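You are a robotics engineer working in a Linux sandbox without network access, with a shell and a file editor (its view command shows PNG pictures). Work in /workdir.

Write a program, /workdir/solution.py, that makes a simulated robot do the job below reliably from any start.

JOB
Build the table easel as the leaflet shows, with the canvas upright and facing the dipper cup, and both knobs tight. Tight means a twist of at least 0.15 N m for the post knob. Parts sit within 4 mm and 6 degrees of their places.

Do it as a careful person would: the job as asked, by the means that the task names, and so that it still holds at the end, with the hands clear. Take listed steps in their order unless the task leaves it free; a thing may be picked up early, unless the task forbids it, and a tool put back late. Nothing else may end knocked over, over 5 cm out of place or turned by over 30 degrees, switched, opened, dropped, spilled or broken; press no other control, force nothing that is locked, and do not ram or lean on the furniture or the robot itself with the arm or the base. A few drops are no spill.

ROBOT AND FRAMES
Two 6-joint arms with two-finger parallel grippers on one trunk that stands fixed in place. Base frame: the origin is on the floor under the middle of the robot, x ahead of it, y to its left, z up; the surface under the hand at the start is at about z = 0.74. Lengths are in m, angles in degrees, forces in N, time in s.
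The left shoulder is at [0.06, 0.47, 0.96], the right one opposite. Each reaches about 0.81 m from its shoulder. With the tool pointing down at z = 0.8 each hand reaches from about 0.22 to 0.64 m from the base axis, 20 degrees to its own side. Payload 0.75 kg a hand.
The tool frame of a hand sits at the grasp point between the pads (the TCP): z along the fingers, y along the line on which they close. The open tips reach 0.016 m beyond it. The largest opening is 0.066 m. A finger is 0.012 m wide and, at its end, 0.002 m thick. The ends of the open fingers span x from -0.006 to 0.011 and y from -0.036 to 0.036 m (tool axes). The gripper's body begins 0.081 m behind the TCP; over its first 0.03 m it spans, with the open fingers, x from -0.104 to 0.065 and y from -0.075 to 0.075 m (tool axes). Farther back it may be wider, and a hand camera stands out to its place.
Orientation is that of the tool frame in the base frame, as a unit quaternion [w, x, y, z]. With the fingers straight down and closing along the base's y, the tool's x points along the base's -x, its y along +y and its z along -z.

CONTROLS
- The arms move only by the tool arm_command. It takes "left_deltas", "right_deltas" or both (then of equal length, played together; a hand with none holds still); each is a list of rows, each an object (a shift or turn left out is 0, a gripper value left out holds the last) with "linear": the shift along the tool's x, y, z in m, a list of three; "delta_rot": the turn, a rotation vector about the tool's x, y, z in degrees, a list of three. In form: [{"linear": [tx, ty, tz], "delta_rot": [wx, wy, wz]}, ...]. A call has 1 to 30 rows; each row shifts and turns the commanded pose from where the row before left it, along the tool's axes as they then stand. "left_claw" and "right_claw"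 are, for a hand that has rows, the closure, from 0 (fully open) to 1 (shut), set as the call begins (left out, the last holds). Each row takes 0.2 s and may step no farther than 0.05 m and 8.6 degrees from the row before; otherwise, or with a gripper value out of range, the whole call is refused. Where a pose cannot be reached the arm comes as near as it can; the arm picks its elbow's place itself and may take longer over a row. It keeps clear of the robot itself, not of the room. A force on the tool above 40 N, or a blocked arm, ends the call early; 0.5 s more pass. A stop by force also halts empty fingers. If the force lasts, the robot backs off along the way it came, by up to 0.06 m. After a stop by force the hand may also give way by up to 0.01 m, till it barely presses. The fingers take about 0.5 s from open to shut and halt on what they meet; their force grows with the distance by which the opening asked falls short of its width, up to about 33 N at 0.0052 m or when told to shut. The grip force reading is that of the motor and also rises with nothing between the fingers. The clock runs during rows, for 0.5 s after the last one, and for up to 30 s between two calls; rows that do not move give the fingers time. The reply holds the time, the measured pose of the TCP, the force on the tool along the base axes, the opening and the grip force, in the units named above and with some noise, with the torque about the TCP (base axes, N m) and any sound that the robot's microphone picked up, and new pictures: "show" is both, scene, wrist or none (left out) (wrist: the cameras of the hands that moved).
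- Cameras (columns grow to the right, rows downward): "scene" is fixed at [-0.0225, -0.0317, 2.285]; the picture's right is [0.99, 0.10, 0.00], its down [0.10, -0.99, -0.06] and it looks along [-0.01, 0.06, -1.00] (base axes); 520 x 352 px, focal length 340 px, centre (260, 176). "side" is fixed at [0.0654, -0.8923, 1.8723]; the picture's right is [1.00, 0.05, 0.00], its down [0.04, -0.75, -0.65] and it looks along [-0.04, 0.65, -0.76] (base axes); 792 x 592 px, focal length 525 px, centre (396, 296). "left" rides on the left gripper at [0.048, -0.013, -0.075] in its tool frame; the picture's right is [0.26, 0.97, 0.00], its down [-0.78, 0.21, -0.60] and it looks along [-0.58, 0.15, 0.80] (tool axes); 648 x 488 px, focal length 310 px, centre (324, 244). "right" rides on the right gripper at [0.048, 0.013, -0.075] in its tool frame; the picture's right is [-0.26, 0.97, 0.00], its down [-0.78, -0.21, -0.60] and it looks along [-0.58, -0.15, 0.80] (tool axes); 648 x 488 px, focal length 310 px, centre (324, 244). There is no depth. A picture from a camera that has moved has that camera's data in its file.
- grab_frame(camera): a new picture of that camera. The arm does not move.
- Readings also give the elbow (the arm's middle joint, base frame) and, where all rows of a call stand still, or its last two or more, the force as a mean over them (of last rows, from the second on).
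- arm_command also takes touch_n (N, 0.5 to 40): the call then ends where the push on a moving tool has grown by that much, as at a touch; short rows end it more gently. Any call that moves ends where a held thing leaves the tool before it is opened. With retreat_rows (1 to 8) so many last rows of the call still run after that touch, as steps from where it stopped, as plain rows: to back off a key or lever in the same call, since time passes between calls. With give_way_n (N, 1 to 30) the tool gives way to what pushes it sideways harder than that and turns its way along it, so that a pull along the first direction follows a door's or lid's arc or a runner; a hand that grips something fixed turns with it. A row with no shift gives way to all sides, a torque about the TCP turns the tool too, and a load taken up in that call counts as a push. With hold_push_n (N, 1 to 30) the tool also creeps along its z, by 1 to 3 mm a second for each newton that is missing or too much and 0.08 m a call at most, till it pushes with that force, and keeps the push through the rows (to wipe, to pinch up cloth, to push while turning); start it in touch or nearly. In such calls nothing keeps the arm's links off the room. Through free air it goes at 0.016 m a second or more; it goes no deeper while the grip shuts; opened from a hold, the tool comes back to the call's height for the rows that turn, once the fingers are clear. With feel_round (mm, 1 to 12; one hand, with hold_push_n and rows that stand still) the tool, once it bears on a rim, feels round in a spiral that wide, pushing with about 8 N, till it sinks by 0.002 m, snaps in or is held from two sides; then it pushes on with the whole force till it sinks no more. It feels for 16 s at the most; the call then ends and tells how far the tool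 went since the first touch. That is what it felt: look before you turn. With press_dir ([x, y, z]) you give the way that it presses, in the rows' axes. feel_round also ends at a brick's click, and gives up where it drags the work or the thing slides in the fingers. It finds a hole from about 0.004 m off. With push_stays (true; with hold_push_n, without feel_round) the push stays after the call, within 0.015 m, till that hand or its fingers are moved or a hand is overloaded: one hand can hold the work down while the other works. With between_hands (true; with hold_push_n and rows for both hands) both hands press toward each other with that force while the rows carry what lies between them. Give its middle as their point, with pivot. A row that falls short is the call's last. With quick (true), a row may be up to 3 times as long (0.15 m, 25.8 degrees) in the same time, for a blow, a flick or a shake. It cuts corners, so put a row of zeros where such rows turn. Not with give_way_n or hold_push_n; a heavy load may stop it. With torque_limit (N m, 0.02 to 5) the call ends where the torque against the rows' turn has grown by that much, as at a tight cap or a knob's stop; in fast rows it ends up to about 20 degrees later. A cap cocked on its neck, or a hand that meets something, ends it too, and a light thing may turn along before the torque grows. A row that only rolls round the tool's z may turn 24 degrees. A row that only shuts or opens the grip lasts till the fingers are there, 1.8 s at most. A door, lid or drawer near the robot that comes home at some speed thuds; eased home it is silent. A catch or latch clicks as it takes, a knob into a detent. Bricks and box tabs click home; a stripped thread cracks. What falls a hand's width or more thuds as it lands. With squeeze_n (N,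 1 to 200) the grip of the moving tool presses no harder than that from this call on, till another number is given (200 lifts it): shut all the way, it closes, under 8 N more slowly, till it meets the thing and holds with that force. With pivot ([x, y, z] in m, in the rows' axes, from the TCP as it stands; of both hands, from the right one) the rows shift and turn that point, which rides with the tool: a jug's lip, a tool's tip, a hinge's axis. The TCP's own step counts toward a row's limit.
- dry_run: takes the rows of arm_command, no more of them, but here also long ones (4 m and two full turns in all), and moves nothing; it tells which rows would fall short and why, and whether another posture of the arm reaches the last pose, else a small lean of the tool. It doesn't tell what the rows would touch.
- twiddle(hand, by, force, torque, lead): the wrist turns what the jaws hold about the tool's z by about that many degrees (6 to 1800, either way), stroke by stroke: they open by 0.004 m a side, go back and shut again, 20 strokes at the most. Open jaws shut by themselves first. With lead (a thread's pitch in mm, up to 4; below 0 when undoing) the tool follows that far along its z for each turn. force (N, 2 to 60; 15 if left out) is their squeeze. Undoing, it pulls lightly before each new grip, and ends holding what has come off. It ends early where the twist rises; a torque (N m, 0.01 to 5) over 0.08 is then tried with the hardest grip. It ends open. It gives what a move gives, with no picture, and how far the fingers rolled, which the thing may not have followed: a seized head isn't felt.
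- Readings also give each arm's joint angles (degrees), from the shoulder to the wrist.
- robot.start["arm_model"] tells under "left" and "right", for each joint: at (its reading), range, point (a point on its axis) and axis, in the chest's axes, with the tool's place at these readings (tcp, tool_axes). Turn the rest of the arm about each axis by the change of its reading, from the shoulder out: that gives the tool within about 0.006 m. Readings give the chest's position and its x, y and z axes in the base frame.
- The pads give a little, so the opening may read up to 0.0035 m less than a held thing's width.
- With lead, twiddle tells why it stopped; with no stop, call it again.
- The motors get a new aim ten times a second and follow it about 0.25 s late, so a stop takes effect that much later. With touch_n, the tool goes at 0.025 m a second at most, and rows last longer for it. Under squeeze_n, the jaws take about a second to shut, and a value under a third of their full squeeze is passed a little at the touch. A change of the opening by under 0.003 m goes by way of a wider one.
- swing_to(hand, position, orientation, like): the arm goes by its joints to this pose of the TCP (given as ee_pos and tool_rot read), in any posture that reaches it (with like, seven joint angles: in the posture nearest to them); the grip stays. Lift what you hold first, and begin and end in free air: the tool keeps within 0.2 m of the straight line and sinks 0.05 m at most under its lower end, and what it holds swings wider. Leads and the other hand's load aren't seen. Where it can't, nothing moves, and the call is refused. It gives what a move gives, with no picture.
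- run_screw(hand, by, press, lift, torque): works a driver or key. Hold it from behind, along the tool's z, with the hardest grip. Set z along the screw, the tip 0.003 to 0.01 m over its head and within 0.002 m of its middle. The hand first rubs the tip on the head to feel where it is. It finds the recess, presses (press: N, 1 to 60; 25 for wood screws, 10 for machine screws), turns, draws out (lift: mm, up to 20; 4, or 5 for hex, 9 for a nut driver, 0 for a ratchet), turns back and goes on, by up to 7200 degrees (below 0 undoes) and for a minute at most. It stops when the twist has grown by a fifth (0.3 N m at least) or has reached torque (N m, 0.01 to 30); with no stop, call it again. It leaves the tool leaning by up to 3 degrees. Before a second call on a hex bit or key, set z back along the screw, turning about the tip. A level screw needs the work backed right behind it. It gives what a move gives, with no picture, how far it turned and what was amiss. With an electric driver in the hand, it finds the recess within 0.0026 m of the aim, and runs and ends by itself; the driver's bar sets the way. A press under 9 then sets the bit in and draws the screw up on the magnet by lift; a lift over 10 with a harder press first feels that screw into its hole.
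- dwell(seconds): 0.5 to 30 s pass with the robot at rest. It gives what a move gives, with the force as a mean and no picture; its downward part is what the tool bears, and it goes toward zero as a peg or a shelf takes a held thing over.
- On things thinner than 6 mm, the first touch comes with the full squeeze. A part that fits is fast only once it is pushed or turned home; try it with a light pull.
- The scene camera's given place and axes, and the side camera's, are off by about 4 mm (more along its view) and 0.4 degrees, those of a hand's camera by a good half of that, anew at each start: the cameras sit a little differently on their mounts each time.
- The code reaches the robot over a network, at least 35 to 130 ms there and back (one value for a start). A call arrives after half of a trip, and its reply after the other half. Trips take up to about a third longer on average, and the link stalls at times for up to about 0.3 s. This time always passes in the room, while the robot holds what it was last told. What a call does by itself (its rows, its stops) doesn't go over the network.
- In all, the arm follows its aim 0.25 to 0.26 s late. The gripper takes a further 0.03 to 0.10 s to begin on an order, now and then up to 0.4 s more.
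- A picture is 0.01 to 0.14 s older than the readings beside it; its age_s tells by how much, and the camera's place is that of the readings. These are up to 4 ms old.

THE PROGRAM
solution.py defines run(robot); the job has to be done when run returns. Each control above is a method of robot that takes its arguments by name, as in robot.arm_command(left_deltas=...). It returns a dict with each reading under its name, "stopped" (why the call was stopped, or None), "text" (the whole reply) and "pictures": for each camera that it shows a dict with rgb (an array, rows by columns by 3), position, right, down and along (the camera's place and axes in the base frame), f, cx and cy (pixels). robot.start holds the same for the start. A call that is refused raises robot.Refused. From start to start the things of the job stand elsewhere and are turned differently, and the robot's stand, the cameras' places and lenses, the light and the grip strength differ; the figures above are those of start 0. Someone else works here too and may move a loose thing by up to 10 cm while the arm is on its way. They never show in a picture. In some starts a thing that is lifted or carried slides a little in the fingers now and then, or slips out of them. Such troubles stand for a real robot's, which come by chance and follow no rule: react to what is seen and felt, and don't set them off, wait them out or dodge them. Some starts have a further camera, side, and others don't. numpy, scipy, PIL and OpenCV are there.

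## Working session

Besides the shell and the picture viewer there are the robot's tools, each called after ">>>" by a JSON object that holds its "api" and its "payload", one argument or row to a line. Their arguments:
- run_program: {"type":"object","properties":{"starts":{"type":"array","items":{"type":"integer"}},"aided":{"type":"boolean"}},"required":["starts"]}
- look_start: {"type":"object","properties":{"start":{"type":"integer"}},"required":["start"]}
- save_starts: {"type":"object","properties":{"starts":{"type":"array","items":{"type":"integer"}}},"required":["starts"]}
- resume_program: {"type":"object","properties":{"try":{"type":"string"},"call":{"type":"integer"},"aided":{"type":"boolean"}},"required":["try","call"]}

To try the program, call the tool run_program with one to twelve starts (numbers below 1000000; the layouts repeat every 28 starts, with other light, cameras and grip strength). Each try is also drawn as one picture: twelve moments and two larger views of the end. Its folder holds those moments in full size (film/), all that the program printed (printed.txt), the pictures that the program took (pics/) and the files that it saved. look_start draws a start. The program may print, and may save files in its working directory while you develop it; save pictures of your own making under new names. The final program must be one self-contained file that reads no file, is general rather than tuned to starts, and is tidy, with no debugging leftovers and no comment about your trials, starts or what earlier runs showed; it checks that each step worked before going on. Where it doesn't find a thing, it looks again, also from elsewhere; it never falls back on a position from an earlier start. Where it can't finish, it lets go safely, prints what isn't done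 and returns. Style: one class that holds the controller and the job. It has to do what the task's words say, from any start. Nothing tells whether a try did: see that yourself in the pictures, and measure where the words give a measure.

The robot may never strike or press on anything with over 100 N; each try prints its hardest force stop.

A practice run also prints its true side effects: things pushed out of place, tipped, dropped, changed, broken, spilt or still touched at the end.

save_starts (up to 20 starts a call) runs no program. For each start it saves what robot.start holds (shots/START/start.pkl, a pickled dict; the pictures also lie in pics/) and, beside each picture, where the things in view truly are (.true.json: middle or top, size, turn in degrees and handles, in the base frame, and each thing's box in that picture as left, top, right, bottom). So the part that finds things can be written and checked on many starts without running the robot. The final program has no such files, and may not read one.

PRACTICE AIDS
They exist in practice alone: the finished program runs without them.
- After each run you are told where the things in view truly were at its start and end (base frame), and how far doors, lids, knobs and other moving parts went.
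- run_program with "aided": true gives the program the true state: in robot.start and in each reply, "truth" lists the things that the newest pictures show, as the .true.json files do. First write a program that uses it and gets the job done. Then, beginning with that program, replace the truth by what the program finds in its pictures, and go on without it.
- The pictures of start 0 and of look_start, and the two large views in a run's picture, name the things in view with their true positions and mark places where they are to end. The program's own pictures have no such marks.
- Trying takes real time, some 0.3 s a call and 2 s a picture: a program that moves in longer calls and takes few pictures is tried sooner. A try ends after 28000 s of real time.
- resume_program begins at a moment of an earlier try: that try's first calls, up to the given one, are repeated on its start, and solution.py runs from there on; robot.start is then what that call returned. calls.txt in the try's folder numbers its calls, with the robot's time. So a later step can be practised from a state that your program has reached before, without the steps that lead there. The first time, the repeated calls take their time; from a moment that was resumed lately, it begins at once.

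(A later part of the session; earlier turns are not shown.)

```bash
cd /workdir; cat src/g_handle.py src/i_job.py src/z_main.py; cat mk.py mkx.sh; ls exp tools runs | tail -80
```

```text
    # ------------------------------------------------------------ taking and leaving

    def reach(self, move):
        """Brings the hand to the thing as planned, after a look from close by."""
        arm, thing = move.arm, move.thing
        if not self.other(arm).load:
            self.swing(self.other(arm), PARKED)
        self.set_jaws(arm, move.opening)
        self.swing(arm, self.solve(arm, way_out(thing.pose @ move.grip, LIFT), move.bend))
        self.locate(thing, self.look(arm))
        goal = shift(0, 0, -move.sink) @ thing.pose @ move.grip
        self.glide(arm, way_out(goal, LIFT))
        self.glide(arm, shift(0, 0, 6) @ goal, 6)
        self.settle(arm, goal, tolerance=1)

    def take(self, move):
        arm, thing = move.arm, move.thing
        self.reach(move)
        arm.move, move.origin = move, thing.pose
        self.set_jaws(arm, 0)
        if not -3.5 < arm.opening + 1 - move.width < (3.5 if move.final else 9):
            self.release(move, LIFT)
            raise LookupError(f"the fingers missed the {thing.kind}", thing)
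        arm.load, arm.hold = thing, inv(move.grip)

    def release(self, move, rise):
        """Eases off if the hand presses, opens the fingers and takes the hand away."""
        arm, move.arm.load = move.arm, None
        if arm.push > TOUCH:
            self.glide(arm, self.tool(arm, (arm.joints + arm.target) / 2))
        self.set_jaws(arm, move.opening)
        self.glide(arm, way_out(self.tool(arm, arm.target), rise), 8)

    def lift(self, arm):
        self.glide(arm, shift(0, 0, LIFT) @ self.tool(arm, arm.target), 5)

    def put_down(self, move, spot):
        """Carries the thing to a spot and leaves it there as it stood when it was taken."""
        arm, thing, goal = move.arm, move.thing, spot @ inv(move.arm.hold)
        self.swing(arm, self.solve(arm, shift(0, 0, LIFT) @ goal))
        if thing.kind not in LOOSE:
            self.settle(arm, shift(0, 0, 22) @ goal, arm.hold[None, :3, 3])
        self.feel_down(arm, goal, (15, 9, 5, 2, 0))
        thing.pose = spot
        self.release(move, LIFT)
        self.locate(thing, self.look(arm))

    def relay(self, move):
        self.take(move)
        self.lift(move.arm)
        self.put_down(move, move.goal)

    def set_upright(self, part):
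        give, take = self.plan_handover(part)
        self.take(give)
        self.lift(give.arm)
        self.swing(give.arm, self.solve(give.arm, give.goal @ give.grip))
        self.take(take)
        take.origin = take.goal
        self.release(give, LIFT)
        self.swing(give.arm, PARKED)
        self.put_down(take, take.goal)

    def draw_out(self, bar):
        """Hooks a bar that cannot be gripped where it lies by one of its holes, draws it toward the
        middle of the table and finds it again."""
        pull = shift(np.copysign(50, 430 - bar.pose[X, 3]), 0, 0)
        options = self.options(bar, [pull @ bar.pose], LIFT, HOOKS[bar.kind], self.things)
        move = self.best_move(bar, options, bar.pose, self.things)
        if move is None:
            raise RuntimeError(f"the {bar.kind} cannot be reached")
        self.reach(move)
        arm = move.arm
        self.feel_down(arm, self.tool(arm, arm.target), (-5, -7, -9, -11))
        self.glide(arm, pull @ self.tool(arm, arm.target), 3)
        self.release(move, LIFT)
        self.seek(bar)

    def drag(self, move):
        """Slides the foot along its path and looks where it has got to."""
        arm = move.arm
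        self.take(move)
        tools = move.path @ move.grip
        for some in np.array_split(tools[1:], len(tools) // 6 + 1):
            self.follow(arm, np.vstack([self.line(arm, a, b, 8) for a, b in
                                        zip([self.tool(arm, arm.target), *some], some)]))
        self.foot.pose = on_table(*self.foot.pose[:2, 3], heading(self.foot.pose))
        self.release(move, LIFT)
        self.view_foot(arm)

    def view_foot(self, arm):
        corners = apply(self.foot.pose, grid((-100, 100), (-70, 70), PLATE + 1))
        self.go_and_see(arm, corners, (280, 320), (55, 70, 85))
        views = self.look(arm)
        self.locate(self.foot, views)
        self.learn_from_easel(views)

    def see_load(self, arm, views):
        """Finds how the load lies between the pads, where it can slide and swing but not askew.
        Gives how firmly they hold it."""
        load, pad = arm.load, self.tool(arm) @ shift(*PAD)
        ideal = self.tool(arm) @ inv(arm.move.grip)
        slid = untwist(inv(pad) @ load.pose @ inv(ideal) @ pad) * (1, 0, 1, 0, 1, 0)
        load.pose = pad @ twist(slid) @ inv(pad) @ ideal
        firm = BETWEEN_PADS @ carried_over(inv(load.pose) @ pad)
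        before = load.pose
        fit(views, [(load, firm)], self.things, (6, 4, 3, 2))
        if load.support < 0.8:
            unmoved = load.support + 0.08, load.pose
            load.pose, slides = before, grid(span(10, 1), 0, span(10, 1), 0, span(14, 1), 0)
            load.pose = hunt(views, [load], pad, slides, self.things) @ before
            fit(views, [(load, firm)], self.things, (6, 4, 3, 2))
            _, load.pose = max(unmoved, (load.support, load.pose), key=first)
        return firm

    def mounted(self, *kinds):
        return [step.part for step in self.steps
                if step.part and (step.kind in kinds or not kinds)]

    def measure(self, watchers):
        """Finds how the load lies in the first watcher's hand and how the easel stands, as that
        hand sees them. False if the easel does not show where it should."""
        arm, views = watchers[0], self.look(*watchers)
        for count in range(1, len(views) + 1):
            easel_shows = self.fit_easel(views, (arm.load, self.see_load(arm, views[:count])))
        arm.hold = inv(self.tool(arm)) @ arm.load.pose
        return easel_shows

    def fit_easel(self, views, *others):
        """Finds the foot, the mounted parts and the other things, as the first camera sees them.
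        False if the easel does not show where it should."""
        easel, sideways = [self.foot, *self.mounted()], grid(span(6, .5), span(6, .5), 0, 0, 0, 0)
        before = on_table(*self.foot.pose[:2, 3], heading(self.foot.pose))
        self.set_easel(before)
        self.set_easel(hunt(views[:1], easel, views[0].pose, sideways, self.things) @ before)
        in_sight = easel + [thing for thing, _ in others]
        for view in views[1:]:
            view.pose = inv(hunt([view], in_sight, view.pose, sideways, self.things)) @ view.pose
        loose = [(self.foot, ON_SITE)] + [(part, MOUNTED) for part in easel[1:]]
        fit(views, loose + list(others), self.things, view_holds=[STEADY, ADRIFT][:len(views)])
        shows = np.average([p.support for p in easel], weights=[p.shown + 0.1 for p in easel]) > 0.4
        if not shows:
            self.set_easel(before)
        return shows

    def set_easel(self, pose):
        self.foot.pose = pose
        for part in self.mounted():
            part.pose = pose @ part.seat

    # ------------------------------------------------------------ mounting

    def guides(self, step):
        """The things that the part of this step fits into or onto."""
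        if step.kind in ("post", "cup"):
            return [self.foot]
        if step.kind == "canvas":
            return self.mounted("ledge")
        return [post for post in self.mounted("post") if abs(step.seat - post.seat)[0, 3] < 99]

    def on_the_way(self, step, seat, height):
        """The pose of the part at this height over its seat, in line with its guides."""
        pose = shift(0, 0, height) @ seat
        places, offsets = [], []
        for guide in self.guides(step):
            ideal = np.eye(4) if guide is self.foot else guide.seat
            spots = self.fitting_points(step, pose)
            if guide.kind == "post":
                spots = np.array([[*ideal[:2, 3], min(pose[2, 3], STUD_TOP)]])
            places.append(spots)
            offsets.append(apply(inv(self.foot.pose) @ guide.pose @ inv(ideal), spots) - spots)
        places, offsets = np.vstack(places), np.vstack(offsets)
        arms = places[:, 0] - places[:, 0].mean()
        yaw = np.degrees(arms @ offsets[:, 1] / (arms @ arms + 1))
        return self.foot.pose @ shift(*offsets.mean(0)) @ pose @ turn(Z, yaw)

    @staticmethod
    def fitting_points(step, pose):
        """Where the underside of the part meets its guides."""
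        x, y = FITS.get(step.kind, (0, 0))
        return apply(pose @ shift(0, 10 * (step.kind == "ledge"), 0), grid((-x, x), (-y, y), 0))

    def height_over(self, step, seat, part):
        """How high the part's highest fitting point stands over its seat."""
        return self.fitting_points(step, inv(self.foot.pose @ seat) @ part.pose)[:, Z].max()

    def mount(self, step, move):
        """Carries the part over its seat, lowers it home and sees that it stays there.
        False if it finds no way in and has been put back."""
        arm, part = move.arm, move.thing
        seat = step.seat @ turn(Z, 90 * np.round(heading(inv(self.foot.pose) @ move.goal) / 90))

        def tool_at(height):
            return self.on_the_way(step, seat, height) @ inv(arm.hold)

        if step.kind == "knob":
            seat = seat @ turn(Z, STROKE / 2 + SIDE[arm.hand] * self.solve(arm, tool_at(0))[5])
        for _ in range(2):
            self.swing(arm, self.solve(arm, tool_at(step.rise)))
            watchers = self.post_watchers(arm, step, seat, tool_at)
            if self.measure(watchers) and self.insert(step, seat, watchers, tool_at):
                break
            self.glide(arm, tool_at(step.rise))
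            self.swing(arm, self.solve(arm, shift(0, 0, LIFT) @ move.origin @ move.grip))
            self.seek(self.foot)
        else:
            self.put_down(move, move.origin)
            return False
        if step.kind == "knob":
            self.tighten(move, self.on_the_way(step, seat, 3) @ move.grip)
        self.release(move, step.rise)
        self.confirm(step, part, seat, watchers)
        return True

    def post_watchers(self, arm, step, seat, tool_at):
        """Brings the other hand's camera to where it sees the fit from another side, if it can.
        Gives the arms that watch."""
        helper = self.other(arm)
        stroke = self.solve(arm, np.array([tool_at(h) for h in np.linspace(0, step.rise, 5)]))
        if step.kind == "knob":
            stroke = np.vstack([stroke, stroke[1] - grid(0, 0, 0, 0, 0, range(0, 360, 20))])
        mouth = self.fitting_points(step, self.on_the_way(step, seat, step.entry))
        sight = unit(mouth.mean(0) - (tool_at(step.entry) @ CAMERA[arm.hand])[:3, 3])
        watching = self.go_and_see(helper, np.vstack([mouth + (0, 0, 2), mouth + (0, 0, 8)]),
                                   np.array([130, 170, 220, 280]) + norm(mouth[0] - mouth[-1]) / 2,
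                                   (15, 25, 35, 45), sight, self.body(arm, stroke).reshape(-1, 4))
        return [arm, helper][:1 + watching]

    def insert(self, step, seat, watchers, tool_at):
        """Tries the measured place and others round it. False if the part is still in the hand
        and not home; one that slips out here may well have fallen home."""
        arm, asides = watchers[0], sorted(1.2 * grid(span(1, 1), span(1, 1), 0), key=norm)
        with contextlib.suppress(LookupError):
            self.glide(arm, tool_at(step.rise))
            for aside in (shift(*aside) for aside in asides[:1] + asides):
                self.glide(arm, tool_at(step.entry + 7), 6)
                self.measure(watchers)
                points = self.fitting_points(step, arm.hold)
                self.settle(arm, aside @ tool_at(step.entry + 2), points)
                if self.lower(step, seat, watchers, lambda height: aside @ tool_at(height)):
                    return True
        return not arm.load

    def lower(self, step, seat, watchers, tool_at):
        """Lowers the part into its fit, and on as far as it slides. False if it stays caught at the
        mouth."""
        arm, inside = watchers[0], max(step.entry - 7, step.home)

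        def sinks_to(height, pace, play):
            self.glide(arm, tool_at(height), pace)
            for radius in (2.5, 5):
                if step.kind != "knob" and self.height_over(step, seat, arm.load) > height + play:
                    self.rub(arm, tool_at(height), self.fitting_points(step, arm.hold), radius)
            return self.height_over(step, seat, arm.load) <= height + play

        sinks_to(inside, 1.5, 3.8)
        self.measure(watchers)
        if self.height_over(step, seat, arm.load) > inside + 3.8:
            return False
        for height in np.linspace(inside, step.home, int((inside - step.home + 31) / 32) + 1)[1:]:
            if not sinks_to(height, 5, 7):
                break
        return True

    def confirm(self, step, part, seat, watchers):
        """Sees that the part is on its seat, if need be from a second place."""
        step.part, part.seat = part, seat
        for again in (False, True):
            if again:
                self.set_easel(self.foot.pose)
                self.park()
                watchers = watchers[:1]
                self.go_and_see(watchers[0], apply(part.pose, part.shape.points[::9]), (220, 260),
                                (30, 45, 60))
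            views = self.look(*watchers)
            if self.fit_easel(views) and part.support > 0.45:
                return self.learn_from_easel(views)
        step.part = part.seat = None
        raise LookupError(f"the {part.kind} is not on its seat", part)

    # ------------------------------------------------------------ screwing

    def tighten(self, move, goal):
        """Screws the knob down its stud, stroke by stroke, until it resists as a tight one does.
        A stroke that meets resistance long before the thread's end is taken back."""
        arm, total, greatest, firm_strokes = move.arm, 0, 0, 0
        centred = arm.load and norm((arm.hold - inv(move.grip))[:2, 3]) < 2.5
        arm.load = None
        for stroke in range(18):
            if stroke or not centred:
                self.regrip(move, goal)
            turned, greatest = self.wind(arm, brisk=total < FREE_THREAD - 1 and greatest < 0.15)
            if greatest > FIRM and total + turned < FREE_THREAD / 2:
                self.roll(arm, -turned, pace=12)
                continue
            total, firm_strokes = total + turned, firm_strokes + (greatest > FIRM)
            if greatest > TIGHT or firm_strokes > 1:
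                return
        raise RuntimeError("a knob does not become tight")

    def regrip(self, move, goal):
        """Opens, winds the wrist back above the knob and closes on it again."""
        arm = move.arm
        self.set_jaws(arm, 44)
        self.glide(arm, shift(0, 0, 10) @ self.tool(arm, arm.target), 5)
        self.roll(arm, SIDE[arm.hand] * (self.solve(arm, goal) - arm.target)[5])
        self.settle(arm, goal, tolerance=1)
        self.set_jaws(arm, 0)
        if abs(arm.opening + 1 - SCREWING.width) > 3:
            self.release(move, LIFT)
            raise LookupError("the knob is not on its stud", move.thing)

    def wind(self, arm, brisk):
        """One stroke of the wrist: in one go while the thread runs free, else in steps that get
        shorter as the twist grows. Gives the angle turned and the greatest twist."""
        start = arm.target[5]
        greatest = felt = stalled = 0
        if brisk:
            self.roll(arm, STROKE, pace=12, torque_limit=0.1)
        while abs(arm.target[5] - start) < STROKE - 10 and greatest < TIGHT and stalled < 20:
            degrees = np.clip((TIGHT - felt) / 0.01, 3, 18)
            replies = [self.roll(arm, degrees, pace=10)]
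            axis = self.tool(arm)[:3, Z]
            while len(replies) < (3 if -axis @ replies[0][arm.hand + "_wrist_torque"] > 0.1 else 1):
                replies.append(self.robot.dwell(seconds=0.5))
            felt = -axis @ np.mean([reply[arm.hand + "_wrist_torque"] for reply in replies], axis=0)
            stalled = stalled + degrees if greatest > max(felt, 0.12) else 0
            greatest = max(greatest, felt)
        return abs(arm.target[5] - start), greatest

    # ------------------------------------------------------------ the job

    def persist(self, action, tries, failure):
        """Repeats an action until it reports success, finding again whatever goes astray."""
        for _ in range(tries):
            try:
                for part in self.loose_parts():
                    if roll_of(part.pose):
                        self.set_upright(part)
                if action():
                    return
            except LookupError as mishap:
                reason, lost = mishap.args
                print(f"Looking again: {reason}.")
                self.seek(lost)
        raise RuntimeError(failure)

    def prepare(self):
        """One move toward having the foot at its site and each part where it can be mounted from.
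        True if nothing is left to do."""
        path, _ = self.foot_path(self.site)
        if path is None:
            raise RuntimeError("there is no free way for the foot")
        for step in self.steps:
            in_the_way = step.kind in LOOSE and self.swept(path, self.candidates(step)[:1])
            if in_the_way or not step.prepared:
                move = self.plan_clearing(step, path)
                if move:
                    self.relay(move)
                step.prepared = True
                if move:
                    return False
        miss = untwist(inv(self.site) @ self.foot.pose)
        if norm(miss[:2]) < 10 and abs(miss[5]) < 4:
            self.site = self.foot.pose
            return True
        move = self.plan_drag(path)
        if move is None:
            raise RuntimeError("the foot cannot be brought within reach of both hands")
        self.drag(move)
        return False

    def advance(self, step):
        """One move for a step of the leaflet. True if the step is done."""
        if not self.mounted():
            self.persist(self.prepare, 25, "the foot could not be brought to its place")
        self.site = on_table(*self.foot.pose[:2, 3], heading(self.foot.pose))
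        move = self.plan(step)
        if move is None and step.kind in HOOKS:
            return self.draw_out(self.candidates(step)[0])
        if move is None:
            raise RuntimeError(f"the {step.kind} cannot be reached")
        if not move.final:
            return self.relay(move)
        self.take(move)
        self.lift(move.arm)
        return self.mount(step, move)

    def build(self):
        self.persist(self.survey, 2, "the cameras could not be calibrated")
        self.choose_site()
        for step in self.steps:
            advance = functools.partial(self.advance, step)
            self.persist(advance, 8, f"the {step.kind} does not go in")

    def withdraw(self):
        """Leaves what a hand still holds, where it was taken from if the way is open, and parks."""
        troubles = RuntimeError, LookupError, self.robot.Refused
        for arm in self.arms.values():
            with contextlib.suppress(*troubles):
                if arm.load and self.clearance(arm, arm.joints) > 2:
                    self.put_down(arm.move, arm.move.origin)
            with contextlib.suppress(*troubles):
                if arm.shut:
                    self.release(arm.move, LIFT)
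        with contextlib.suppress(*troubles):
            self.park()

    def run(self):
        try:
            self.build()
        except (RuntimeError, LookupError, ValueError, self.robot.Refused) as trouble:
            print(f"Stopped: {trouble}.")
        self.withdraw()
        missing = [step.kind for step in self.steps if not step.part]
        print(f"Not done: {', '.join(missing)}." if missing else "The easel is built.")


def run(robot):
    EaselBuilder(robot).run()
#!/usr/bin/env python3
"""mk.py [exp.py [run call]] -> solution.py ; without args: the final file"""
import sys,glob,base64,os
os.chdir('/workdir')
parts=sorted(glob.glob('src/*.py')); src=''.join(open(f).read() for f in parts)
open('tools/easel.py','w').write(src+open('tools/devlib.py').read())
if len(sys.argv)>1:
    st=''
    if len(sys.argv)>3: st=base64.b64encode(open(glob.glob('runs/%s*/ck_%s.pkl'%(sys.argv[2],sys.argv[3]))[0],'rb').read()).decode()
    src+=open('tools/devlib.py').read()+open(sys.argv[1]).read()+'\nSTATE=%r\n'%st
compile(src,'solution.py','exec'); open('solution.py','w').write(src)
#!/bin/bash
cd /workdir; f=$1; shift; cat exp/common.py exp/$f.py > /tmp/exp.py; ./mk.py /tmp/exp.py "$@"
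037_start40
037_start42
037_start43
037_start44
037_start45
037_start46
037_start49
038_start125
038_start56
038_start59
038_start62
038_start67
038_start75
038_start76
038_start79
038_start80
038_start81
038_start82
038_start83
039_start62
040_start140
040_start141
040_start142
040_start143
040_start144
040_start145
040_start146
040_start147
040_start148
040_start149
040_start150
040_start162
041_start163
041_start164
041_start165
041_start166
041_start167
041_start168
041_start169
041_start170
041_start171
041_start172
041_start173
041_start174
042_start179
042_start180
042_start181
042_start182
042_start183
042_start184
042_start185
042_start186
042_start187
042_start188
042_start189
042_start202

tools:
base.py
calib_sets.py
devlib.py
dims.py
easel.py
geo.py
k.py
k2.pkl
k2.py
k3.py
lagfit.py
lay.py
lay2.py
mock.py
mock2.py
off.py
pv.py
replay.py
sets.py
u1.py
virt.py
vis.py
```

```bash
cd /workdir; cat tools/devlib.py | head -150; cat tools/off.py; cat lg st; cat /tmp/u4.py; cat /tmp/u3.py
```

```text
# ================= DEV =================
import pickle, io, time, os, base64, traceback
np.set_printoptions(suppress=True, linewidth=200, precision=2)
KIND={'leaflet':'leaflet','easel foot':'foot','easel post':'post','square collar':'collar','grooved ledge':'ledge','landscape canvas':'canvas','clamp bar':'clamp','head rail':'rail','dipper cup':'cup','post knob':'knob','canvas rest':'rest','post holder':'holder'}
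class Proxy:
    def __init__(s,robot,n=0): s.r=robot; s.start=robot.start; s.Refused=robot.Refused; s.n=n; s.log=[]; s.truth=robot.start.get('truth'); s.t=robot.start['time']; s.ctl=None; s.seen={}; s.last=robot.start
    def __getattr__(s,name):
        def call(**k):
            try: d=getattr(s.r,name)(**k)
            except s.Refused as e: print('! REFUSED',s.n,name,e,k.get('like')); raise
            s.n+=1; s.last=d
            if d.get('truth'):
                s.truth=d['truth']
                for t in s.truth: s.seen[t['name'],tuple(np.round(t['centre'],2))]=t
            s.t=d.get('time',s.t)
            if d.get('stopped'): print('   STOPPED',s.n,name,d['stopped'])
            s.log.append((s.n,name,k,{a:b for a,b in d.items() if a not in('pictures','truth')}))
            return d
        return call
class Pk(pickle.Pickler):
    def persistent_id(s,o):
        for k,v in SHAPES.items():
            if o is v: return k
class Un(pickle.Unpickler):
    def persistent_load(s,k): return SHAPES[k]
def dumps(o):
    f=io.BytesIO(); Pk(f).dump(o); return f.getvalue()
def loads(b): return Un(io.BytesIO(b)).load()
def tpose(t): return shift(*(np.array(t['centre'])*1000-[0,0,t['size'][2]*500]))@turn(Z,t['yaw'])
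def draw(view,things,scene,z=1):
    im=cv2.resize(np.clip(view.image[...,::-1],0,255).astype(np.uint8),None,fx=z,fy=z,interpolation=cv2.INTER_CUBIC)
    for t in things:
        for p in (outline(view,t,scene).pixels+.5)*z-.5: cv2.circle(im,(int(p[0]*16),int(p[1]*16)),10+3*z,(0,0,255),-1,cv2.LINE_AA,4)
    return im
class Base(EaselBuilder):
    def __init__(s,robot,state=None):
        s.moves=[]; s.meta=[]
        if state:
            n,d=loads(state); s.__dict__.update(d); s.robot=Proxy(robot,n)
            if 'left_ee_pos' in robot.start: s.read(robot.start)
        else: EaselBuilder.__init__(s,Proxy(robot))
    def p(s,*a): print('[%d %.0fs]'%(s.robot.n,s.robot.t),*a)
    def state(s): return {k:v for k,v in s.__dict__.items() if k not in('robot','moves','meta','looked')}
    def ck(s,tag=''):
        open('ck_%d.pkl'%s.robot.n,'wb').write(dumps((s.robot.n,s.state()))); s.p('CK',tag,'cpu %.0f'%time.process_time())
    def steer(s,arm,aims,**o):
        q0=arm.joints; a0=arm.aim; r=EaselBuilder.steer(s,arm,aims,**o); s.moves.append((s.robot.n,'steer',arm.hand,q0,a0,np.array(aims),arm.joints,arm.load and arm.load.kind)); return r
    def swing_leg(s,arm,joints):
        q0=arm.joints; a0=arm.aim
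        r=EaselBuilder.swing_leg(s,arm,joints)
        s.moves.append((s.robot.n,'swing',arm.hand,q0,a0,arm.aim[None],arm.joints,arm.load and arm.load.kind)); return r
    def make_view(s,arm,picture):
        v=EaselBuilder.make_view(s,arm,picture); v.n=s.robot.n
        s.meta.append(dumps(dict(n=v.n,hand=v.hand,joints=v.joints,pose=v.pose,balls=v.balls,opening=arm.opening,tune=arm.tune,things=[(t.kind,t.pose) for t in s.things if hasattr(t,"kind")],truth=s.robot.last.get('truth'))))
        return v
    def show(s,views,things,tag='',z=1):
        cv2.imwrite('dbg_%03d%s.jpg'%(views[0].n,tag),np.hstack([draw(v,things,s.things,z) for v in views]))
    def tr(s,*kinds):
        for t in s.robot.truth or []:
            if KIND.get(t['name']) in kinds: print('    truth',t['name'],t['centre'],t['yaw'],t['tilt'],t['foot_top_z'],{k:v for k,v in t.items() if k not in('name','centre','size','yaw','tilt','box','foot_top_z')} or '')
    def get(s,kind): return [t for t in s.things if t.kind==kind]
    def finish(s):
        pickle.dump((s.moves,s.meta,s.robot.log),open('trace.pkl','wb'))
def run(robot):
    import sys; out=sys.stdout; sys.stdout=open('log.txt','w')
    try: run2(robot)
    finally: sys.stdout.close(); sys.stdout=out; print(''.join(l[:110].rstrip()+'\n' for l in open('log.txt') if 'torque' not in l and 'twist' not in l and l.startswith(('Looking','Stopped','Not done','The easel','   STOPPED','Traceback','!'))))
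def run2(robot):
    c=Dev(robot,base64.b64decode(STATE) if STATE else None); t=time.time()
    try: c.main()
    except Exception: traceback.print_exc(file=__import__('sys').stdout)
    finally: c.ck('end'); c.finish(); print('real %.0f s cpu %.0f'%(time.time()-t,time.process_time()))
import sys,glob; sys.path.insert(0,'/workdir/tools')
from easel import *
KEEP=False
class NoRobot:
    start={'time':0}; Refused=Exception
def load(run,n,cls=Base): return cls(NoRobot(),open(glob.glob('/workdir/runs/%s*/ck_%s.pkl'%(run,n))[0],'rb').read())
def views(run,c=None):
    d=glob.glob('/workdir/runs/%s*'%run)[0]; out=[]
    F={h:sorted((f for f in glob.glob(d+'/pics/*_%s.png'%h)),key=lambda f:int(f.split('/')[-1].split('_')[0])) for h in HANDS}
    for b in pickle.load(open(d+'/trace.pkl','rb'))[1]:
        m=loads(b); v=Record(**m); out.append(v)
    for v in out[::-1]: v.file=F[v.hand].pop()
    return out
def ready(v,tune=None):
    tune=v.tune if tune is None else tune
    v.rgb=cv2.imread(v.file)[...,::-1]; v.image=cv2.GaussianBlur(np.ascontiguousarray(v.rgb),(0,0),.7); v.focal=309.7; v.centre=np.array([323.5,243.5]); v.maps=None; v.rgb=v.rgb if KEEP else None
    mount=tuned_mount(v.hand,tune); v.pose=tuned_tool(v.hand,tune,v.joints)@mount; v.free=finger_free(v,mount,v.opening); return v
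#!/bin/bash
# lg RUN START [from-call] [to-call]
awk -v a=${3:-0} -v b=${4:-99999} '{ if (match($0,/^\[[0-9]+ [0-9]+s\]/)) {n=substr($1,2)+0; ok=1} else ok=($0 ~ /STOPPED|Looking|Stopped|Not done|built|truth |Error|Refused|^real/) ; if (ok && n>=a && n<=b) print substr($0,1,200)}' $(ls runs/$1_start$2/log.txt 2>/dev/null || echo runs/$1_start$2/printed.txt)
#!/usr/bin/env python3
import cv2,numpy as np,glob,sys,os
d=glob.glob('/workdir/runs/%s*'%sys.argv[1])[0]
if len(sys.argv)==2: print(sorted(os.path.basename(f)[4:-4] for f in glob.glob(d+'/dbg_*'))); sys.exit()
ims=[cv2.imread(glob.glob(d+'/dbg_*%s.jpg'%n.zfill(3))[0]) for n in sys.argv[2:]]
T=[im[:,i:i+648] for im in ims for i in range(0,im.shape[1],648)]
if len(T)%2: T.append(0*T[0])
cv2.imwrite('/workdir/view/a.png',np.vstack([np.hstack(T[i:i+2]) for i in range(0,len(T),2)]))
from easel import *
import glob,sys
d='runs/'+sys.argv[1]
moves,meta,log=pickle.load(open(d+'/trace.pkl','rb'))
for m in meta:
    m=loads(m)
    if m['n']>=int(sys.argv[2]) :
        print(m['n'],m['hand'],[(t['name'],t['centre'],t['tilt'],t['yaw']) for t in m['truth'] if t['name'] in('dipper cup','easel foot')])
from easel import *
import glob,sys
for d in sorted(glob.glob('runs/04[01]_start*')):
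    moves,meta,log=pickle.load(open(d+'/trace.pkl','rb'))
    last={}
    for m in meta:
        m=loads(m)
        for t in m['truth'] or []: last[t['name']]=(m['n'],t)
    out=[]
    for k in ('dipper cup','post knob','head rail','clamp bar','landscape canvas','grooved ledge','easel post'):
        n,t=last[k]; out.append('%s %.4f %s'%(k.split()[-1],t['centre'][2],t['tilt']))
    print(d[5:],' | '.join(out))
```

```bash
cd /workdir; cat exp/common.py exp/full.py; cat vm vm2; ls runs/042_start180 | head -30
```

```text
import resource
class Com(Base):
    def err(s,arm,goal,pt=(0,0,0)):
        T=s.tool(arm); return np.r_[(apply(T,np.array([pt]))-apply(goal,np.array([pt])))[0],untwist(T@inv(goal))[3:]]
    def F(s,arm): return s.robot.last[arm.hand+'_ft_force']
    def look(s,*arms):
        s.looked=EaselBuilder.look(s,*arms); return s.looked
    def vs(s,t):
        T=[tpose(x) for x in s.robot.seen.values() if KIND.get(x['name'])==t.kind]
        if not T: return ''
        P=min(T,key=lambda P:norm(P[:3,3]-t.pose[:3,3])); p=t.shape.period
        return 'err %.0f/%.0f'%(norm((P-t.pose)[:3,3]),abs((heading(inv(P)@t.pose)+p/2)%p-p/2))
    def find(s,kind,lying,*a):
        t=EaselBuilder.find(s,kind,lying,*a); s.p('find',kind,t.pose[:3,3].round(0),'%.0f m %.2f s %.2f/%.0f'%(heading(t.pose),t.merit,t.support,t.shown),s.vs(t),'' if is_level(lying) else 'roll %.0f pitch %.0f'%(roll_of(lying),np.degrees(np.arcsin(t.pose[2,0])))); return t
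    def add(s,t,views):
        EaselBuilder.add(s,t,views)
        if t.kind=='holder': s.p('posts',['%.2f'%p.support for p in s.get('post')])
    def seek(s,lost):
        s.ck('seek '+lost.kind); s.p('  at',lost.pose[:3,3].round(0))
        try: EaselBuilder.seek(s,lost)
        finally: s.tr(lost.kind)
    def calibrate(s):
        r=EaselBuilder.calibrate(s); s.p('calib',len(r),'med %.1f max %.1f'%(np.median(r),r.max()),r[-2:].round(1)); return r
    def locate(s,t,views):
        T=t.pose
        try: EaselBuilder.locate(s,t,views)
        finally: s.p('  locate',t.kind,untwist(inv(T)@t.pose)[[0,1,2,5]].round(1),'sup %.2f/%.0f'%(t.support,t.shown),s.vs(t)); s.show(views,[t])
    def take(s,m):
        s.p('take',m.thing.kind,m.arm.hand,'cost %.0f tilt %.0f'%(m.cost,np.degrees(np.arcsin(-m.grip[2,0]))),m.thing.pose[:3,3].round(0),'final' if m.final else m.goal[:2,3]); EaselBuilder.take(s,m); s.p('  grip %.1f'%m.arm.opening,s.robot.last[m.arm.hand+'_grasp_force'],s.err(m.arm,m.thing.pose@m.grip).round(1))
    def fit_easel(s,views,*others):
        F=s.foot.pose; r=EaselBuilder.fit_easel(s,views,*others); others=[o[0] for o in others]; L=[s.foot,*s.mounted()]
        f=lambda T:' '.join('%.1f'%x for x in untwist(T))
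        s.p('  foot' if r else '  NOFOOT',f(inv(F)@s.foot.pose),'|',' '.join('%s %.2f/%.0f'%(x.kind,x.support,x.shown) for x in (L[:3]+L[3:][-1:]+others)),'' if others or len(L)<2 else 'SEAT '+f(inv(s.foot.pose@L[-1].seat)@L[-1].pose)); s.show(views,L+list(others)); return r
    def measure(s,watchers):
        arm=watchers[0]; H=arm.hold; r=EaselBuilder.measure(s,watchers); s.p('  hold',untwist(inv(H)@arm.hold).round(1),len(watchers)); return r
    def lower(s,step,seat,watchers,tool_at):
        s.said=None; r=EaselBuilder.lower(s,step,seat,watchers,tool_at); s.p('  LOWER',step.kind,r); return r
    def height_over(s,step,seat,part):
        h=EaselBuilder.height_over(s,step,seat,part); arm=[a for a in s.arms.values() if a.load is part][0]
        if s.said!=s.robot.n:
            o=s.fitting_points(step,part.pose)-s.fitting_points(step,s.on_the_way(step,seat,h)); s.said=s.robot.n
            s.p('  h %.1f'%h,o[::3][:1+(step.kind in('ledge','clamp','rail','canvas'))].ravel().round(1),s.F(arm))
        return h
    def rub(s,arm,goal,points,radius):
        s.p('  RUB',radius); EaselBuilder.rub(s,arm,goal,points,radius)
    def settle(s,arm,goal,points=((0,0,0),),tolerance=.7):
        n=s.robot.n; EaselBuilder.settle(s,arm,goal,points,tolerance); s.p('  settled in',s.robot.n-n,(apply(s.tool(arm),np.array(points))-apply(goal,np.array(points))).ravel().round(1))
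    def wind(s,arm,brisk):
        n=s.robot.n; r=EaselBuilder.wind(s,arm,brisk); s.p('  wind %.0f %.2f'%r,'%.1f'%arm.opening,s.robot.n-n,'tz %.2f'%(-s.tool(arm)[:3,2]@s.robot.last[arm.hand+'_wrist_torque'])); return r
    def follow(s,arm,path,**o):
        r=EaselBuilder.follow(s,arm,path,**o)
        if arm.load is s.foot and s.foot: s.p('  drag lag',s.err(arm,s.tool(arm,arm.target)).round(1),s.F(arm))
        return r
    def plan_handover(s,part):
        g,k=EaselBuilder.plan_handover(s,part); s.p('HANDOVER',g.arm.hand,'%.0f %.0f'%(g.cost,k.cost),untwist(g.goal).round(0),k.goal[:2,3]); return g,k
    def prepare(s):
        s.ck('prepare'); return EaselBuilder.prepare(s)
    def advance(s,step):
        s.ck('step %s rss %d'%(step.kind,resource.getrusage(0).ru_maxrss/1024)); return EaselBuilder.advance(s,step)
    def choose_site(s):
        s.ck('surveyed'); EaselBuilder.choose_site(s); s.p('site',s.site[:2,3],heading(s.site),'front',s.front)
    def withdraw(s):
        if __import__('sys').exc_info()[0] is None: s.ck('withdraw')
        EaselBuilder.withdraw(s)
    def build(s):
        try:
            if not s.sightings: s.persist(s.survey,2,'calib')
            if s.site is None: s.choose_site()
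            for step in s.steps:
                if not step.part: s.persist(functools.partial(s.advance,step),8,step.kind)
        except Exception: print('TB',traceback.format_exc()[:600],traceback.format_exc()[-600:]); raise
class Dev(Com):
    def main(s): s.run()
#!/bin/bash
export OMP_NUM_THREADS=1 OPENBLAS_NUM_THREADS=1
echo "$@" | tr ' ' '\n' | timeout 560 xargs -P2 -n1 /workdir/py /workdir/tools/mock.py 2>&1 | sort -n
#!/bin/bash
# vm2 layout:seed ... ; mock with co-worker and slips
export OMP_NUM_THREADS=1 OPENBLAS_NUM_THREADS=1
echo "$@" | tr ' ' '\n' | xargs -P2 -n1 /workdir/py /workdir/tools/mock2.py 2>&1
calls.txt
ck_102.pkl
ck_128.pkl
ck_154.pkl
ck_161.pkl
ck_173.pkl
ck_175.pkl
dbg_108.jpg
dbg_128.jpg
dbg_133.jpg
dbg_154.jpg
dbg_161.jpg
film
film.png
log.txt
pics
printed.txt
solution.py
trace.pkl
```

```bash
cd /workdir; for d in runs/04[012]_start*; do n=$(grep -n "take cup" $d/log.txt | tail -1 | cut -d: -f1); [ -z "$n" ] && continue; echo "$d: $(tail -n +$n $d/log.txt | grep -E "take cup| h |RUB|LOWER" | sed -E 's/^\[[0-9]+ [0-9]+s\] *//' | sed -E 's/take cup (left|right) cost [0-9]+ (tilt -?[0-9]+).*/\1 \2/' | tr '\n' ';' | cut -c1-210)"; done; sed -i 's/04\[01\]/04[012]/' /tmp/u3.py; ./py /tmp/u3.py 2>&1 | cut -c1-40 | tr '\n' ' '
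```

```text
runs/040_start140: left tilt 30;h 1.5 [-0.3  0.5 -0. ] [-0.4, 1.9, 2.6];h 1.3 [-0.3  1.  -0. ] [-1.6, 0.9, 2.8];h 0.6 [ 0.6 -0.6 -0. ] [-3.3, 7.0, 3.2];LOWER cup True;
runs/040_start141: left tilt 30;h 1.1 [-1.   0.5 -0.2] [0.0, 1.1, 2.6];h 1.3 [-1.6  0.4 -0.1] [-0.5, 1.8, 2.1];h 1.1 [-1.5  0.2 -0.1] [-1.7, 2.5, 7.3];LOWER cup True;
runs/040_start142: left tilt 30;h 1.6 [-0.9  0.2  0. ] [-0.4, 0.9, 2.4];h 1.4 [-0.9  0.5 -0. ] [-1.6, 1.5, 1.9];h 0.6 [-0.  -0.9  0. ] [-2.7, 6.0, 3.9];LOWER cup True;
runs/040_start143: right tilt 30;h 0.6 [-1.2 -1.  -0. ] [-1.3, -3.4, 2.9];h 1.0 [-1.1 -0.5 -0. ] [-1.5, -4.7, 2.2];h 0.3 [-0.1  1.3 -0. ] [-0.6, -2.9, 6.4];LOWER cup True;
runs/040_start144: left tilt 30;h 1.7 [-1.1  0.8 -0.1] [-2.0, 3.3, 1.3];h 1.6 [-1.3  0.4  0. ] [-1.3, 2.3, 2.4];h 0.9 [ 0.6 -1.  -0.1] [-1.6, 6.9, 2.8];LOWER cup True;
runs/040_start145: left tilt 30;h 1.5 [ 0.4  0.6 -0.2] [-0.5, -0.5, 1.6];h 1.4 [ 0.3  0.1 -0.2] [0.1, -1.0, 1.8];h 0.6 [ 0.4  0.5 -0. ] [-1.6, 5.2, 6.8];LOWER cup True;
runs/040_start146: left tilt 0;
runs/040_start147: left tilt 30;h 1.7 [-0.1  0.8 -0. ] [0.2, 1.2, 1.5];h 1.9 [-0.   0.9 -0.3] [-0.8, 2.6, 2.2];h 0.8 [-0.7 -1.2 -0. ] [-1.0, 6.2, 2.4];LOWER cup True;
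runs/040_start148: left tilt 30;h 1.4 [-0.7  0.7 -0. ] [-0.6, 0.9, 1.1];h 1.3 [-0.9  0.6 -0.1] [-0.7, 1.5, 1.0];h 0.6 [-0.8 -0.6  0. ] [-1.8, 1.4, 5.8];LOWER cup True;
runs/040_start149: right tilt 30;h 1.6 [ 0.1 -0.7 -0.1] [-0.2, -0.1, 1.8];h 0.8 [-0.2 -0.5 -0.1] [0.2, -1.0, 2.3];h 0.3 [ 0.2  0.6 -0.1] [-2.5, -6.4, 3.4];LOWER cup True;
runs/040_start150: left tilt 30;h 2.7 [ 0.  -0.1 -0.1] [0.8, -0.7, 1.9];h 1.7 [-0.1  0.4 -0. ] [-0.4, -0.6, 0.6];h 0.7 [-0.4 -0.2 -0.2] [-2.4, 5.9, 3.2];LOWER cup True;
runs/040_start162: left tilt 30;h 0.8 [-1.1  0.5 -0.2] [0.1, 0.9, 2.4];h 0.7 [-1.3  0.3 -0.4] [-1.0, 1.5, 2.5];h 0.7 [-1.  -1.1 -0.1] [-1.1, 1.3, 4.5];LOWER cup True;
runs/041_start163: left tilt 30;h 1.3 [ 0.1  1.  -0.3] [-1.2, 3.0, 2.6];h 1.8 [-0.3  0.5 -0.2] [-1.4, 2.7, 1.4];h 1.4 [ 0.6 -1.2 -0.2] [-3.4, 8.0, 3.4];LOWER cup True;
runs/041_start164: right tilt 30;h 1.2 [-0. -1.  0.] [0.3, -1.8, 1.4];h 1.3 [-0.5 -0.3  0. ] [-0.5, -1.6, 1.4];h 0.5 [ 0.   1.1 -0.1] [-0.9, 0.1, 3.3];LOWER cup True;
runs/041_start165: right tilt 30;h 2.4 [-0.1 -0.4 -0.1] [0.5, -0.8, 1.0];h 1.8 [-0.5 -0.3 -0.2] [-0.2, -0.3, 1.5];h -0.1 [-0.3  0.4 -0.1] [-0.6, -0.4, 3.6];LOWER cup True;
runs/041_start166: left tilt 30;h 2.0 [-0.5  0.4 -0.1] [0.1, 0.1, 2.3];h 1.7 [-0.9  0.2 -0.1] [-0.4, 0.9, 1.4];h 0.8 [-0.3 -0.9 -0.2] [-0.9, 2.2, 3.6];LOWER cup True;
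runs/041_start167: right tilt -20;h 2.4 [-0.8 -0.3 -0.1] [-0.9, 0.2, 1.8];h 4.5 [-2.3 -1.3 -0.2] [-0.8, 0.3, 0.7];h 6.9 [ 0.6  0.2 -0. ] [-0.6, -7.2, 16.5];RUB 2.5;h 8.0 [ 0.7  1.  -0.1] [-2.6, -7.8, 9.6];RUB 5;h 7.9 [-0.8  1.  -
runs/041_start168: left tilt 30;h 2.1 [-0.4  0.3 -0. ] [-0.4, 0.9, 1.2];h 2.3 [-0.8  0.7 -0.2] [-1.6, 0.4, 1.7];h 0.8 [-0.1 -0.1 -0.2] [-1.1, 3.1, 5.7];LOWER cup True;
runs/041_start169: left tilt 30;h 1.2 [-1.1  0.8 -0.2] [-0.3, 3.2, 2.2];h 1.1 [-1.1  0.5 -0.3] [-0.8, 2.2, 1.9];h 0.7 [-0.4 -1.2 -0.2] [-0.3, -0.5, 4.9];LOWER cup True;
runs/041_start170: left tilt 30;h 1.5 [-0.5  0.5 -0. ] [-1.6, 3.0, 2.6];h 1.5 [-1.4  0.4 -0.1] [-1.7, 2.1, 1.9];h 1.3 [-0.2 -0.2  0. ] [-2.1, 5.6, 3.4];LOWER cup True;
runs/041_start171: right tilt 30;h 1.5 [-0.  -0.8 -0.2] [-1.0, -1.2, 1.5];h 1.2 [-0.4  0.  -0.1] [0.3, -0.7, 1.6];h 0.8 [0.3 1.5 0. ] [-2.7, -7.1, 2.9];LOWER cup True;
runs/041_start172: left tilt 30;h 1.5 [-0.2  1.1 -0.3] [-0.6, 1.2, 1.8];h 1.6 [-0.9  0.9 -0.6] [-0.3, 0.9, 1.6];h 1.0 [-0.2 -0.4 -0.1] [-1.2, 2.8, 6.1];LOWER cup True;
runs/041_start173: left tilt 30;h 1.4 [-0.2  1.1 -0.1] [0.4, 1.1, 2.6];h 1.5 [-0.9  0.9 -0.2] [-0.6, 2.3, 2.9];h 0.8 [-0.1 -0.7 -0.2] [-2.7, 6.1, 6.9];LOWER cup True;
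runs/041_start174: left tilt 0;h 27.0 [ 1.  -1.1 -0. ] [-3.8, 6.0, 6.6];RUB 2.5;h 21.1 [-1.4  1.9  0. ] [2.1, -1.1, 0.4];h 21.8 [-0.6  0.2  0. ] [1.0, -0.3, 0.6];h 1.6 [-0.5  0.5  0. ] [1.5, -2.9, 1.7];LOWER post True;h 26.8 [ 1.
runs/042_start179: right tilt 30;h 27.3 [ 1.7 -2.3 -0. ] [-3.6, 7.1, 6.7];RUB 2.5;h 18.5 [-0.9  0.5  0. ] [1.4, -0.8, 1.3];h 14.2 [-0.2  0.3  0. ] [1.6, 0.0, 1.6];h -1.6 [-0.   0.4  0. ] [0.7, -0.7, 1.3];LOWER post True;h 20.8 [ 
runs/042_start181: right tilt 30;h 1.5 [ 0.4  0.4 -0.1] [-0.1, -1.4, 0.9];h 1.4 [ 0.4  0.3 -0.1] [-0.8, 0.3, 2.0];LOWER cup True;
runs/042_start182: right tilt 30;h 2.1 [-0.   0.3 -0.1] [-0.2, 0.4, 1.8];h 2.2 [-0.4  0.4 -0.2] [-0.3, 0.0, 1.7];LOWER cup True;
runs/042_start183: left tilt 30;h 0.6 [-0.9  0.7 -0.1] [-2.0, 4.5, 2.7];h 0.8 [-1.2  0.6 -0. ] [-1.9, 4.4, 3.4];LOWER cup True;
runs/042_start184: left tilt 30;h 1.3 [-0.5  0.4 -0. ] [0.3, -0.6, 1.8];h 1.6 [-0.4  0.7 -0.2] [-0.6, 0.7, 2.0];LOWER cup True;
runs/042_start185: right tilt 30;h 4.3 [ 0.1 -0.1  0. ] [-0.2, -0.5, 4.7];h 4.3 [-0.7  0.2 -0. ] [-0.3, 0.0, 5.0];LOWER cup True;
runs/042_start186: left tilt 30;h 3.5 [-0.1 -0.7  0. ] [-0.4, -0.5, 2.2];h 3.2 [-0.1 -0.7 -0.1] [0.2, 0.8, 1.6];LOWER cup True;
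runs/042_start187: right tilt 30;h 0.9 [-0.  -0.6  0. ] [-0.2, -0.3, 1.1];h 0.5 [-0.4 -1.2 -0. ] [-0.7, 0.7, 3.5];LOWER cup True;
runs/042_start188: right tilt 30;h 1.3 [-0.3  0.1 -0. ] [0.0, 0.3, 1.5];h 0.8 [-0.7  0.9 -0.2] [0.6, 1.1, 0.8];LOWER cup True;
runs/042_start189: left tilt 30;h 1.4 [ 0.4  0.7 -0. ] [-0.4, -0.1, 0.9];h 1.2 [ 0.6  1.1 -0. ] [-0.4, -1.2, 1.6];LOWER cup True;
runs/042_start202: left tilt 30;h 22.2 [-1.4 -0.  -0. ] [-0.6, 0.9, 1.4];h 21.2 [0.3 0.2 0. ] [-1.5, 1.9, 2.4];h -2.2 [ 0.2  1.  -0. ] [-1.2, 1.6, 1.4];LOWER post True;h 26.7 [ 1.9 -1.9  0. ] [-4.1, 4.6, 7.1];RUB 2.5;h 19.0 [-1.9
040_start140 cup 0.7660 0 | knob 0.9560  040_start141 cup 0.7660 0 | knob 0.9560  040_start142 cup 0.7660 0 | knob 0.9560  040_start143 cup 0.7660 0 | knob 0.9560  040_start144 cup 0.7660 0 | knob 0.9560  040_start145 cup 0.7660 0 | knob 0.9560  040_start146 cup 0.7540 0 | knob 0.7480  040_start147 cup 0.7660 0 | knob 0.9560  040_start148 cup 0.7660 0 | knob 0.9560  040_start149 cup 0.7660 0 | knob 0.9560  040_start150 cup 0.7660 0 | knob 0.9560  040_start162 cup 0.7660 0 | knob 0.9560  041_start163 cup 0.7660 0 | knob 0.9560  041_start164 cup 0.7660 0 | knob 0.9560  041_start165 cup 0.7660 0 | knob 0.9560  041_start166 cup 0.7660 0 | knob 0.9560  041_start167 cup 0.7680 6 | knob 0.9560  041_start168 cup 0.7660 0 | knob 0.9560  041_start169 cup 0.7660 0 | knob 0.9560  041_start170 cup 0.7660 0 | knob 0.9560  041_start171 cup 0.7660 0 | knob 0.9560  041_start172 cup 0.7660 0 | knob 0.9560  041_start173 cup 0.7660 0 | knob 0.9560  041_start174 cup 0.7540 0 | knob 0.7480  042_start179 cup 0.7540 0 | knob 0.7480  042_start180 cup 0.7540 0 | knob 0.7480  042_start181 cup 0.7660 0 | knob 0.9560  042_start182 cup 0.7660 0 | knob 0.9560  042_start183 cup 0.7660 0 | knob 0.9560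  042_start184 cup 0.7660 0 | knob 0.9560  042_start185 cup 0.7680 6 | knob 0.9560  042_start186 cup 0.7660 0 | knob 0.9560  042_start187 cup 0.7660 0 | knob 0.9560  042_start188 cup 0.7660 0 | knob 0.9560  042_start189 cup 0.7660 0 | knob 0.9560  042_start202 cup 0.7540 0 | knob 0.7530  
```

```bash
cd /workdir; ./lg 042 180 0 175 | cut -c1-150 | head -70; cat /tmp/s1.py
```

```text
[16 28s] calib 2 med 0.2 max 0.2 [0.2 0.1]
[102 146s] calib 16 med 0.8 max 2.4 [0.8 0.5]
[102 146s] find holder [490. 311. 739.] 124 m 0.21 s 0.62/594 err 5/1 
[102 146s] posts ['0.74', '0.76']
[102 146s] find canvas [ 472. -200.  746.] 73 m 0.53 s 0.84/201 err 5/180 
[102 146s] find ledge [235. 273. 741.] -106 m 0.66 s 0.90/959 err 3/1 
[102 146s] find rail [ 321. -179.  740.] 125 m 0.21 s 0.59/420 err 143/27 
[102 146s] find clamp [ 194. -242.  740.] 98 m 0.08 s 0.38/211 err 142/27 
[102 146s] find collar [316. 337. 740.] 72 m 0.64 s 0.93/437 err 3/0 
[102 146s] find collar [398. 434. 740.] 20 m 0.60 s 0.95/393 err 5/1 
[102 146s] find cup [432. -43. 740.] 12 m 0.63 s 0.88/301 err 3/6 
[102 146s] find leaflet [ 660. -259.  740.] -87 m 0.34 s 0.82/59 err 6/1 
[102 146s] find knob [496. -83. 740.] 5 m 0.59 s 0.95/281 err 4/5 
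[102 146s] find knob [265.  65. 740.] 5 m 0.55 s 0.91/316 err 2/4 
[102 146s] CK surveyed cpu 75
[102 146s] site [340.   0.] -90.0 front 190.0
[102 146s] CK step post rss 259 cpu 76
[102 146s] CK prepare cpu 76
[102 146s] take collar left cost 36 tilt 40 [398. 434. 740.] [350. 250.]
[108 185s]   locate collar [4.4 0.1 1.  0.2] sup 0.91/77 err 9/0
[113 197s]   settled in 3 [0.1 0.6 0.1]
[114 198s]   grip 24.8 31.1 [ 1.  -0.3 -0.3  0.1 -0.5  0.1]
[128 220s]   locate collar [-0.7 -0.   0.9 -0.4] sup 0.78/78 err 5/0
[128 220s] CK prepare cpu 81
[128 220s] take ledge left cost 66 tilt 44 [235. 273. 741.] [600. 350.]
[133 231s]   locate ledge [ 2.   0.6  0.2 -0.2] sup 0.88/134 err 4/1
[139 246s]   settled in 4 [1.9 0.1 0.5]
[140 248s]   grip 47.2 31.2 [ 2.3  0.   0.6 -0.1 -0.2  0.6]
[154 268s]   locate ledge [ 2.1 -0.9  1.6 -0.8] sup 0.88/139 err 9/1
[154 268s] CK prepare cpu 87
[154 268s] take rail right cost 45 tilt 15 [ 321. -179.  740.] [ 300. -225.]
[161 281s]   locate rail [ 0.  0. -0. -0.] sup 0.19/40 err 143/27
Looking again: the rail is not where it was.
[161 281s] CK seek rail cpu 89
[161 281s]   at [ 321. -179.  740.]
[173 293s] find rail [ 319. -179.  742.] 126 m 0.14 s 0.48/260 err 143/28 
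[173 293s] find rail [ 318. -181.  745.] -55 m 0.35 s 0.74/131 err 141/27 roll 90 pitch 0
    raise RuntimeError(f"the {part.kind} lies rolled over and cannot be set upright")
RuntimeError: the rail lies rolled over and cannot be set upright
Stopped: the rail lies rolled over and cannot be set upright.
[173 293s] CK withdraw cpu 100
Not done: post, post, collar, collar, ledge, canvas, clamp, rail, knob, knob, cup.
[175 305s] CK end cpu 100
real 704 s cpu 100
from off import *
import sys
run,ck=sys.argv[1],int(sys.argv[2]); kind=sys.argv[3]; xy=np.array(eval(sys.argv[4]))
c=load(run,ck); V=[v for v in views(run) if v.n>ck]
print([(v.n,v.hand) for v in V])
V=[ready(v) for v in V[:int(sys.argv[5])]]
lost=[t for t in c.things if t.kind==kind and t.seat is None][0]
print(lost.pose[:3,3])
group=[lost,*c.belongings(lost)]
c.things=[t for t in without(c.things,*group) if t.kind!='obstacle']
mosaic=mosaics(V)
best=None
for lyings in ways_to_lie(kind):
    for lying in lyings:
        t=time.process_time()
        f=c.find(kind,lying,V,mosaic,xy,200 if len(V)<5 else 800)
        print('roll %.0f pitch %.0f z %.0f'%(np.degrees(np.arctan2(lying[2,1],lying[2,2])),np.degrees(np.arcsin(lying[2,0])),lying[2,3]),f.pose[:3,3].round(0),'yaw %.0f m %.2f s %.2f/%.0f'%(heading(f.pose),f.merit,f.support,f.shown),'%.1fs'%(time.process_time()-t))
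        if best is None or f.merit*f.shown>best.merit*best.shown: best=f
    print()
cv2.imwrite('/workdir/view/a.png',np.hstack([draw(v,[best],c.things) for v in best_views(V,best,c.things,2)]))
import resource; print(resource.getrusage(0).ru_maxrss/1024)
```

```bash
cd /workdir; for d in runs/03[78]_start* runs/04[012]_start*; do awk -v d=$d '/CK surveyed/{exit} /\] find/{print d, $0}' $d/log.txt; done | python3 -c "
import sys,re,collections
D=collections.defaultdict(list)
for l in sys.stdin:
    m=re.search(r'^(\S+) .*find (\w+) (\[.*?\]) (\S+) m (\S+) s (\S+)/(\d+) ?(.*)',l)
    D[m[2]].append((float(m[5]),float(m[6]),m[1][5:],m[3],m[8]))
for k,v in D.items():
    v.sort(); print(k,len(v))
    for x in v[:5]: print('   ',x)
"
```

```text
awk: fatal: cannot open file `runs/037_start28/log.txt' for reading: No such file or directory
awk: fatal: cannot open file `runs/037_start30/log.txt' for reading: No such file or directory
awk: fatal: cannot open file `runs/037_start36/log.txt' for reading: No such file or directory
awk: fatal: cannot open file `runs/037_start37/log.txt' for reading: No such file or directory
awk: fatal: cannot open file `runs/037_start38/log.txt' for reading: No such file or directory
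awk: fatal: cannot open file `runs/037_start40/log.txt' for reading: No such file or directory
awk: fatal: cannot open file `runs/037_start42/log.txt' for reading: No such file or directory
awk: fatal: cannot open file `runs/037_start43/log.txt' for reading: No such file or directory
awk: fatal: cannot open file `runs/037_start44/log.txt' for reading: No such file or directory
awk: fatal: cannot open file `runs/037_start45/log.txt' for reading: No such file or directory
awk: fatal: cannot open file `runs/037_start46/log.txt' for reading: No such file or directory
awk: fatal: cannot open file `runs/037_start49/log.txt' for reading: No such file or directory
Traceback (most recent call last):
  File "<string>", line 6, in <module>
    D[m[2]].append((float(m[5]),float(m[6]),m[1][5:],m[3],m[8]))
      ~^^^
TypeError: 'NoneType' object is not subscriptable
```

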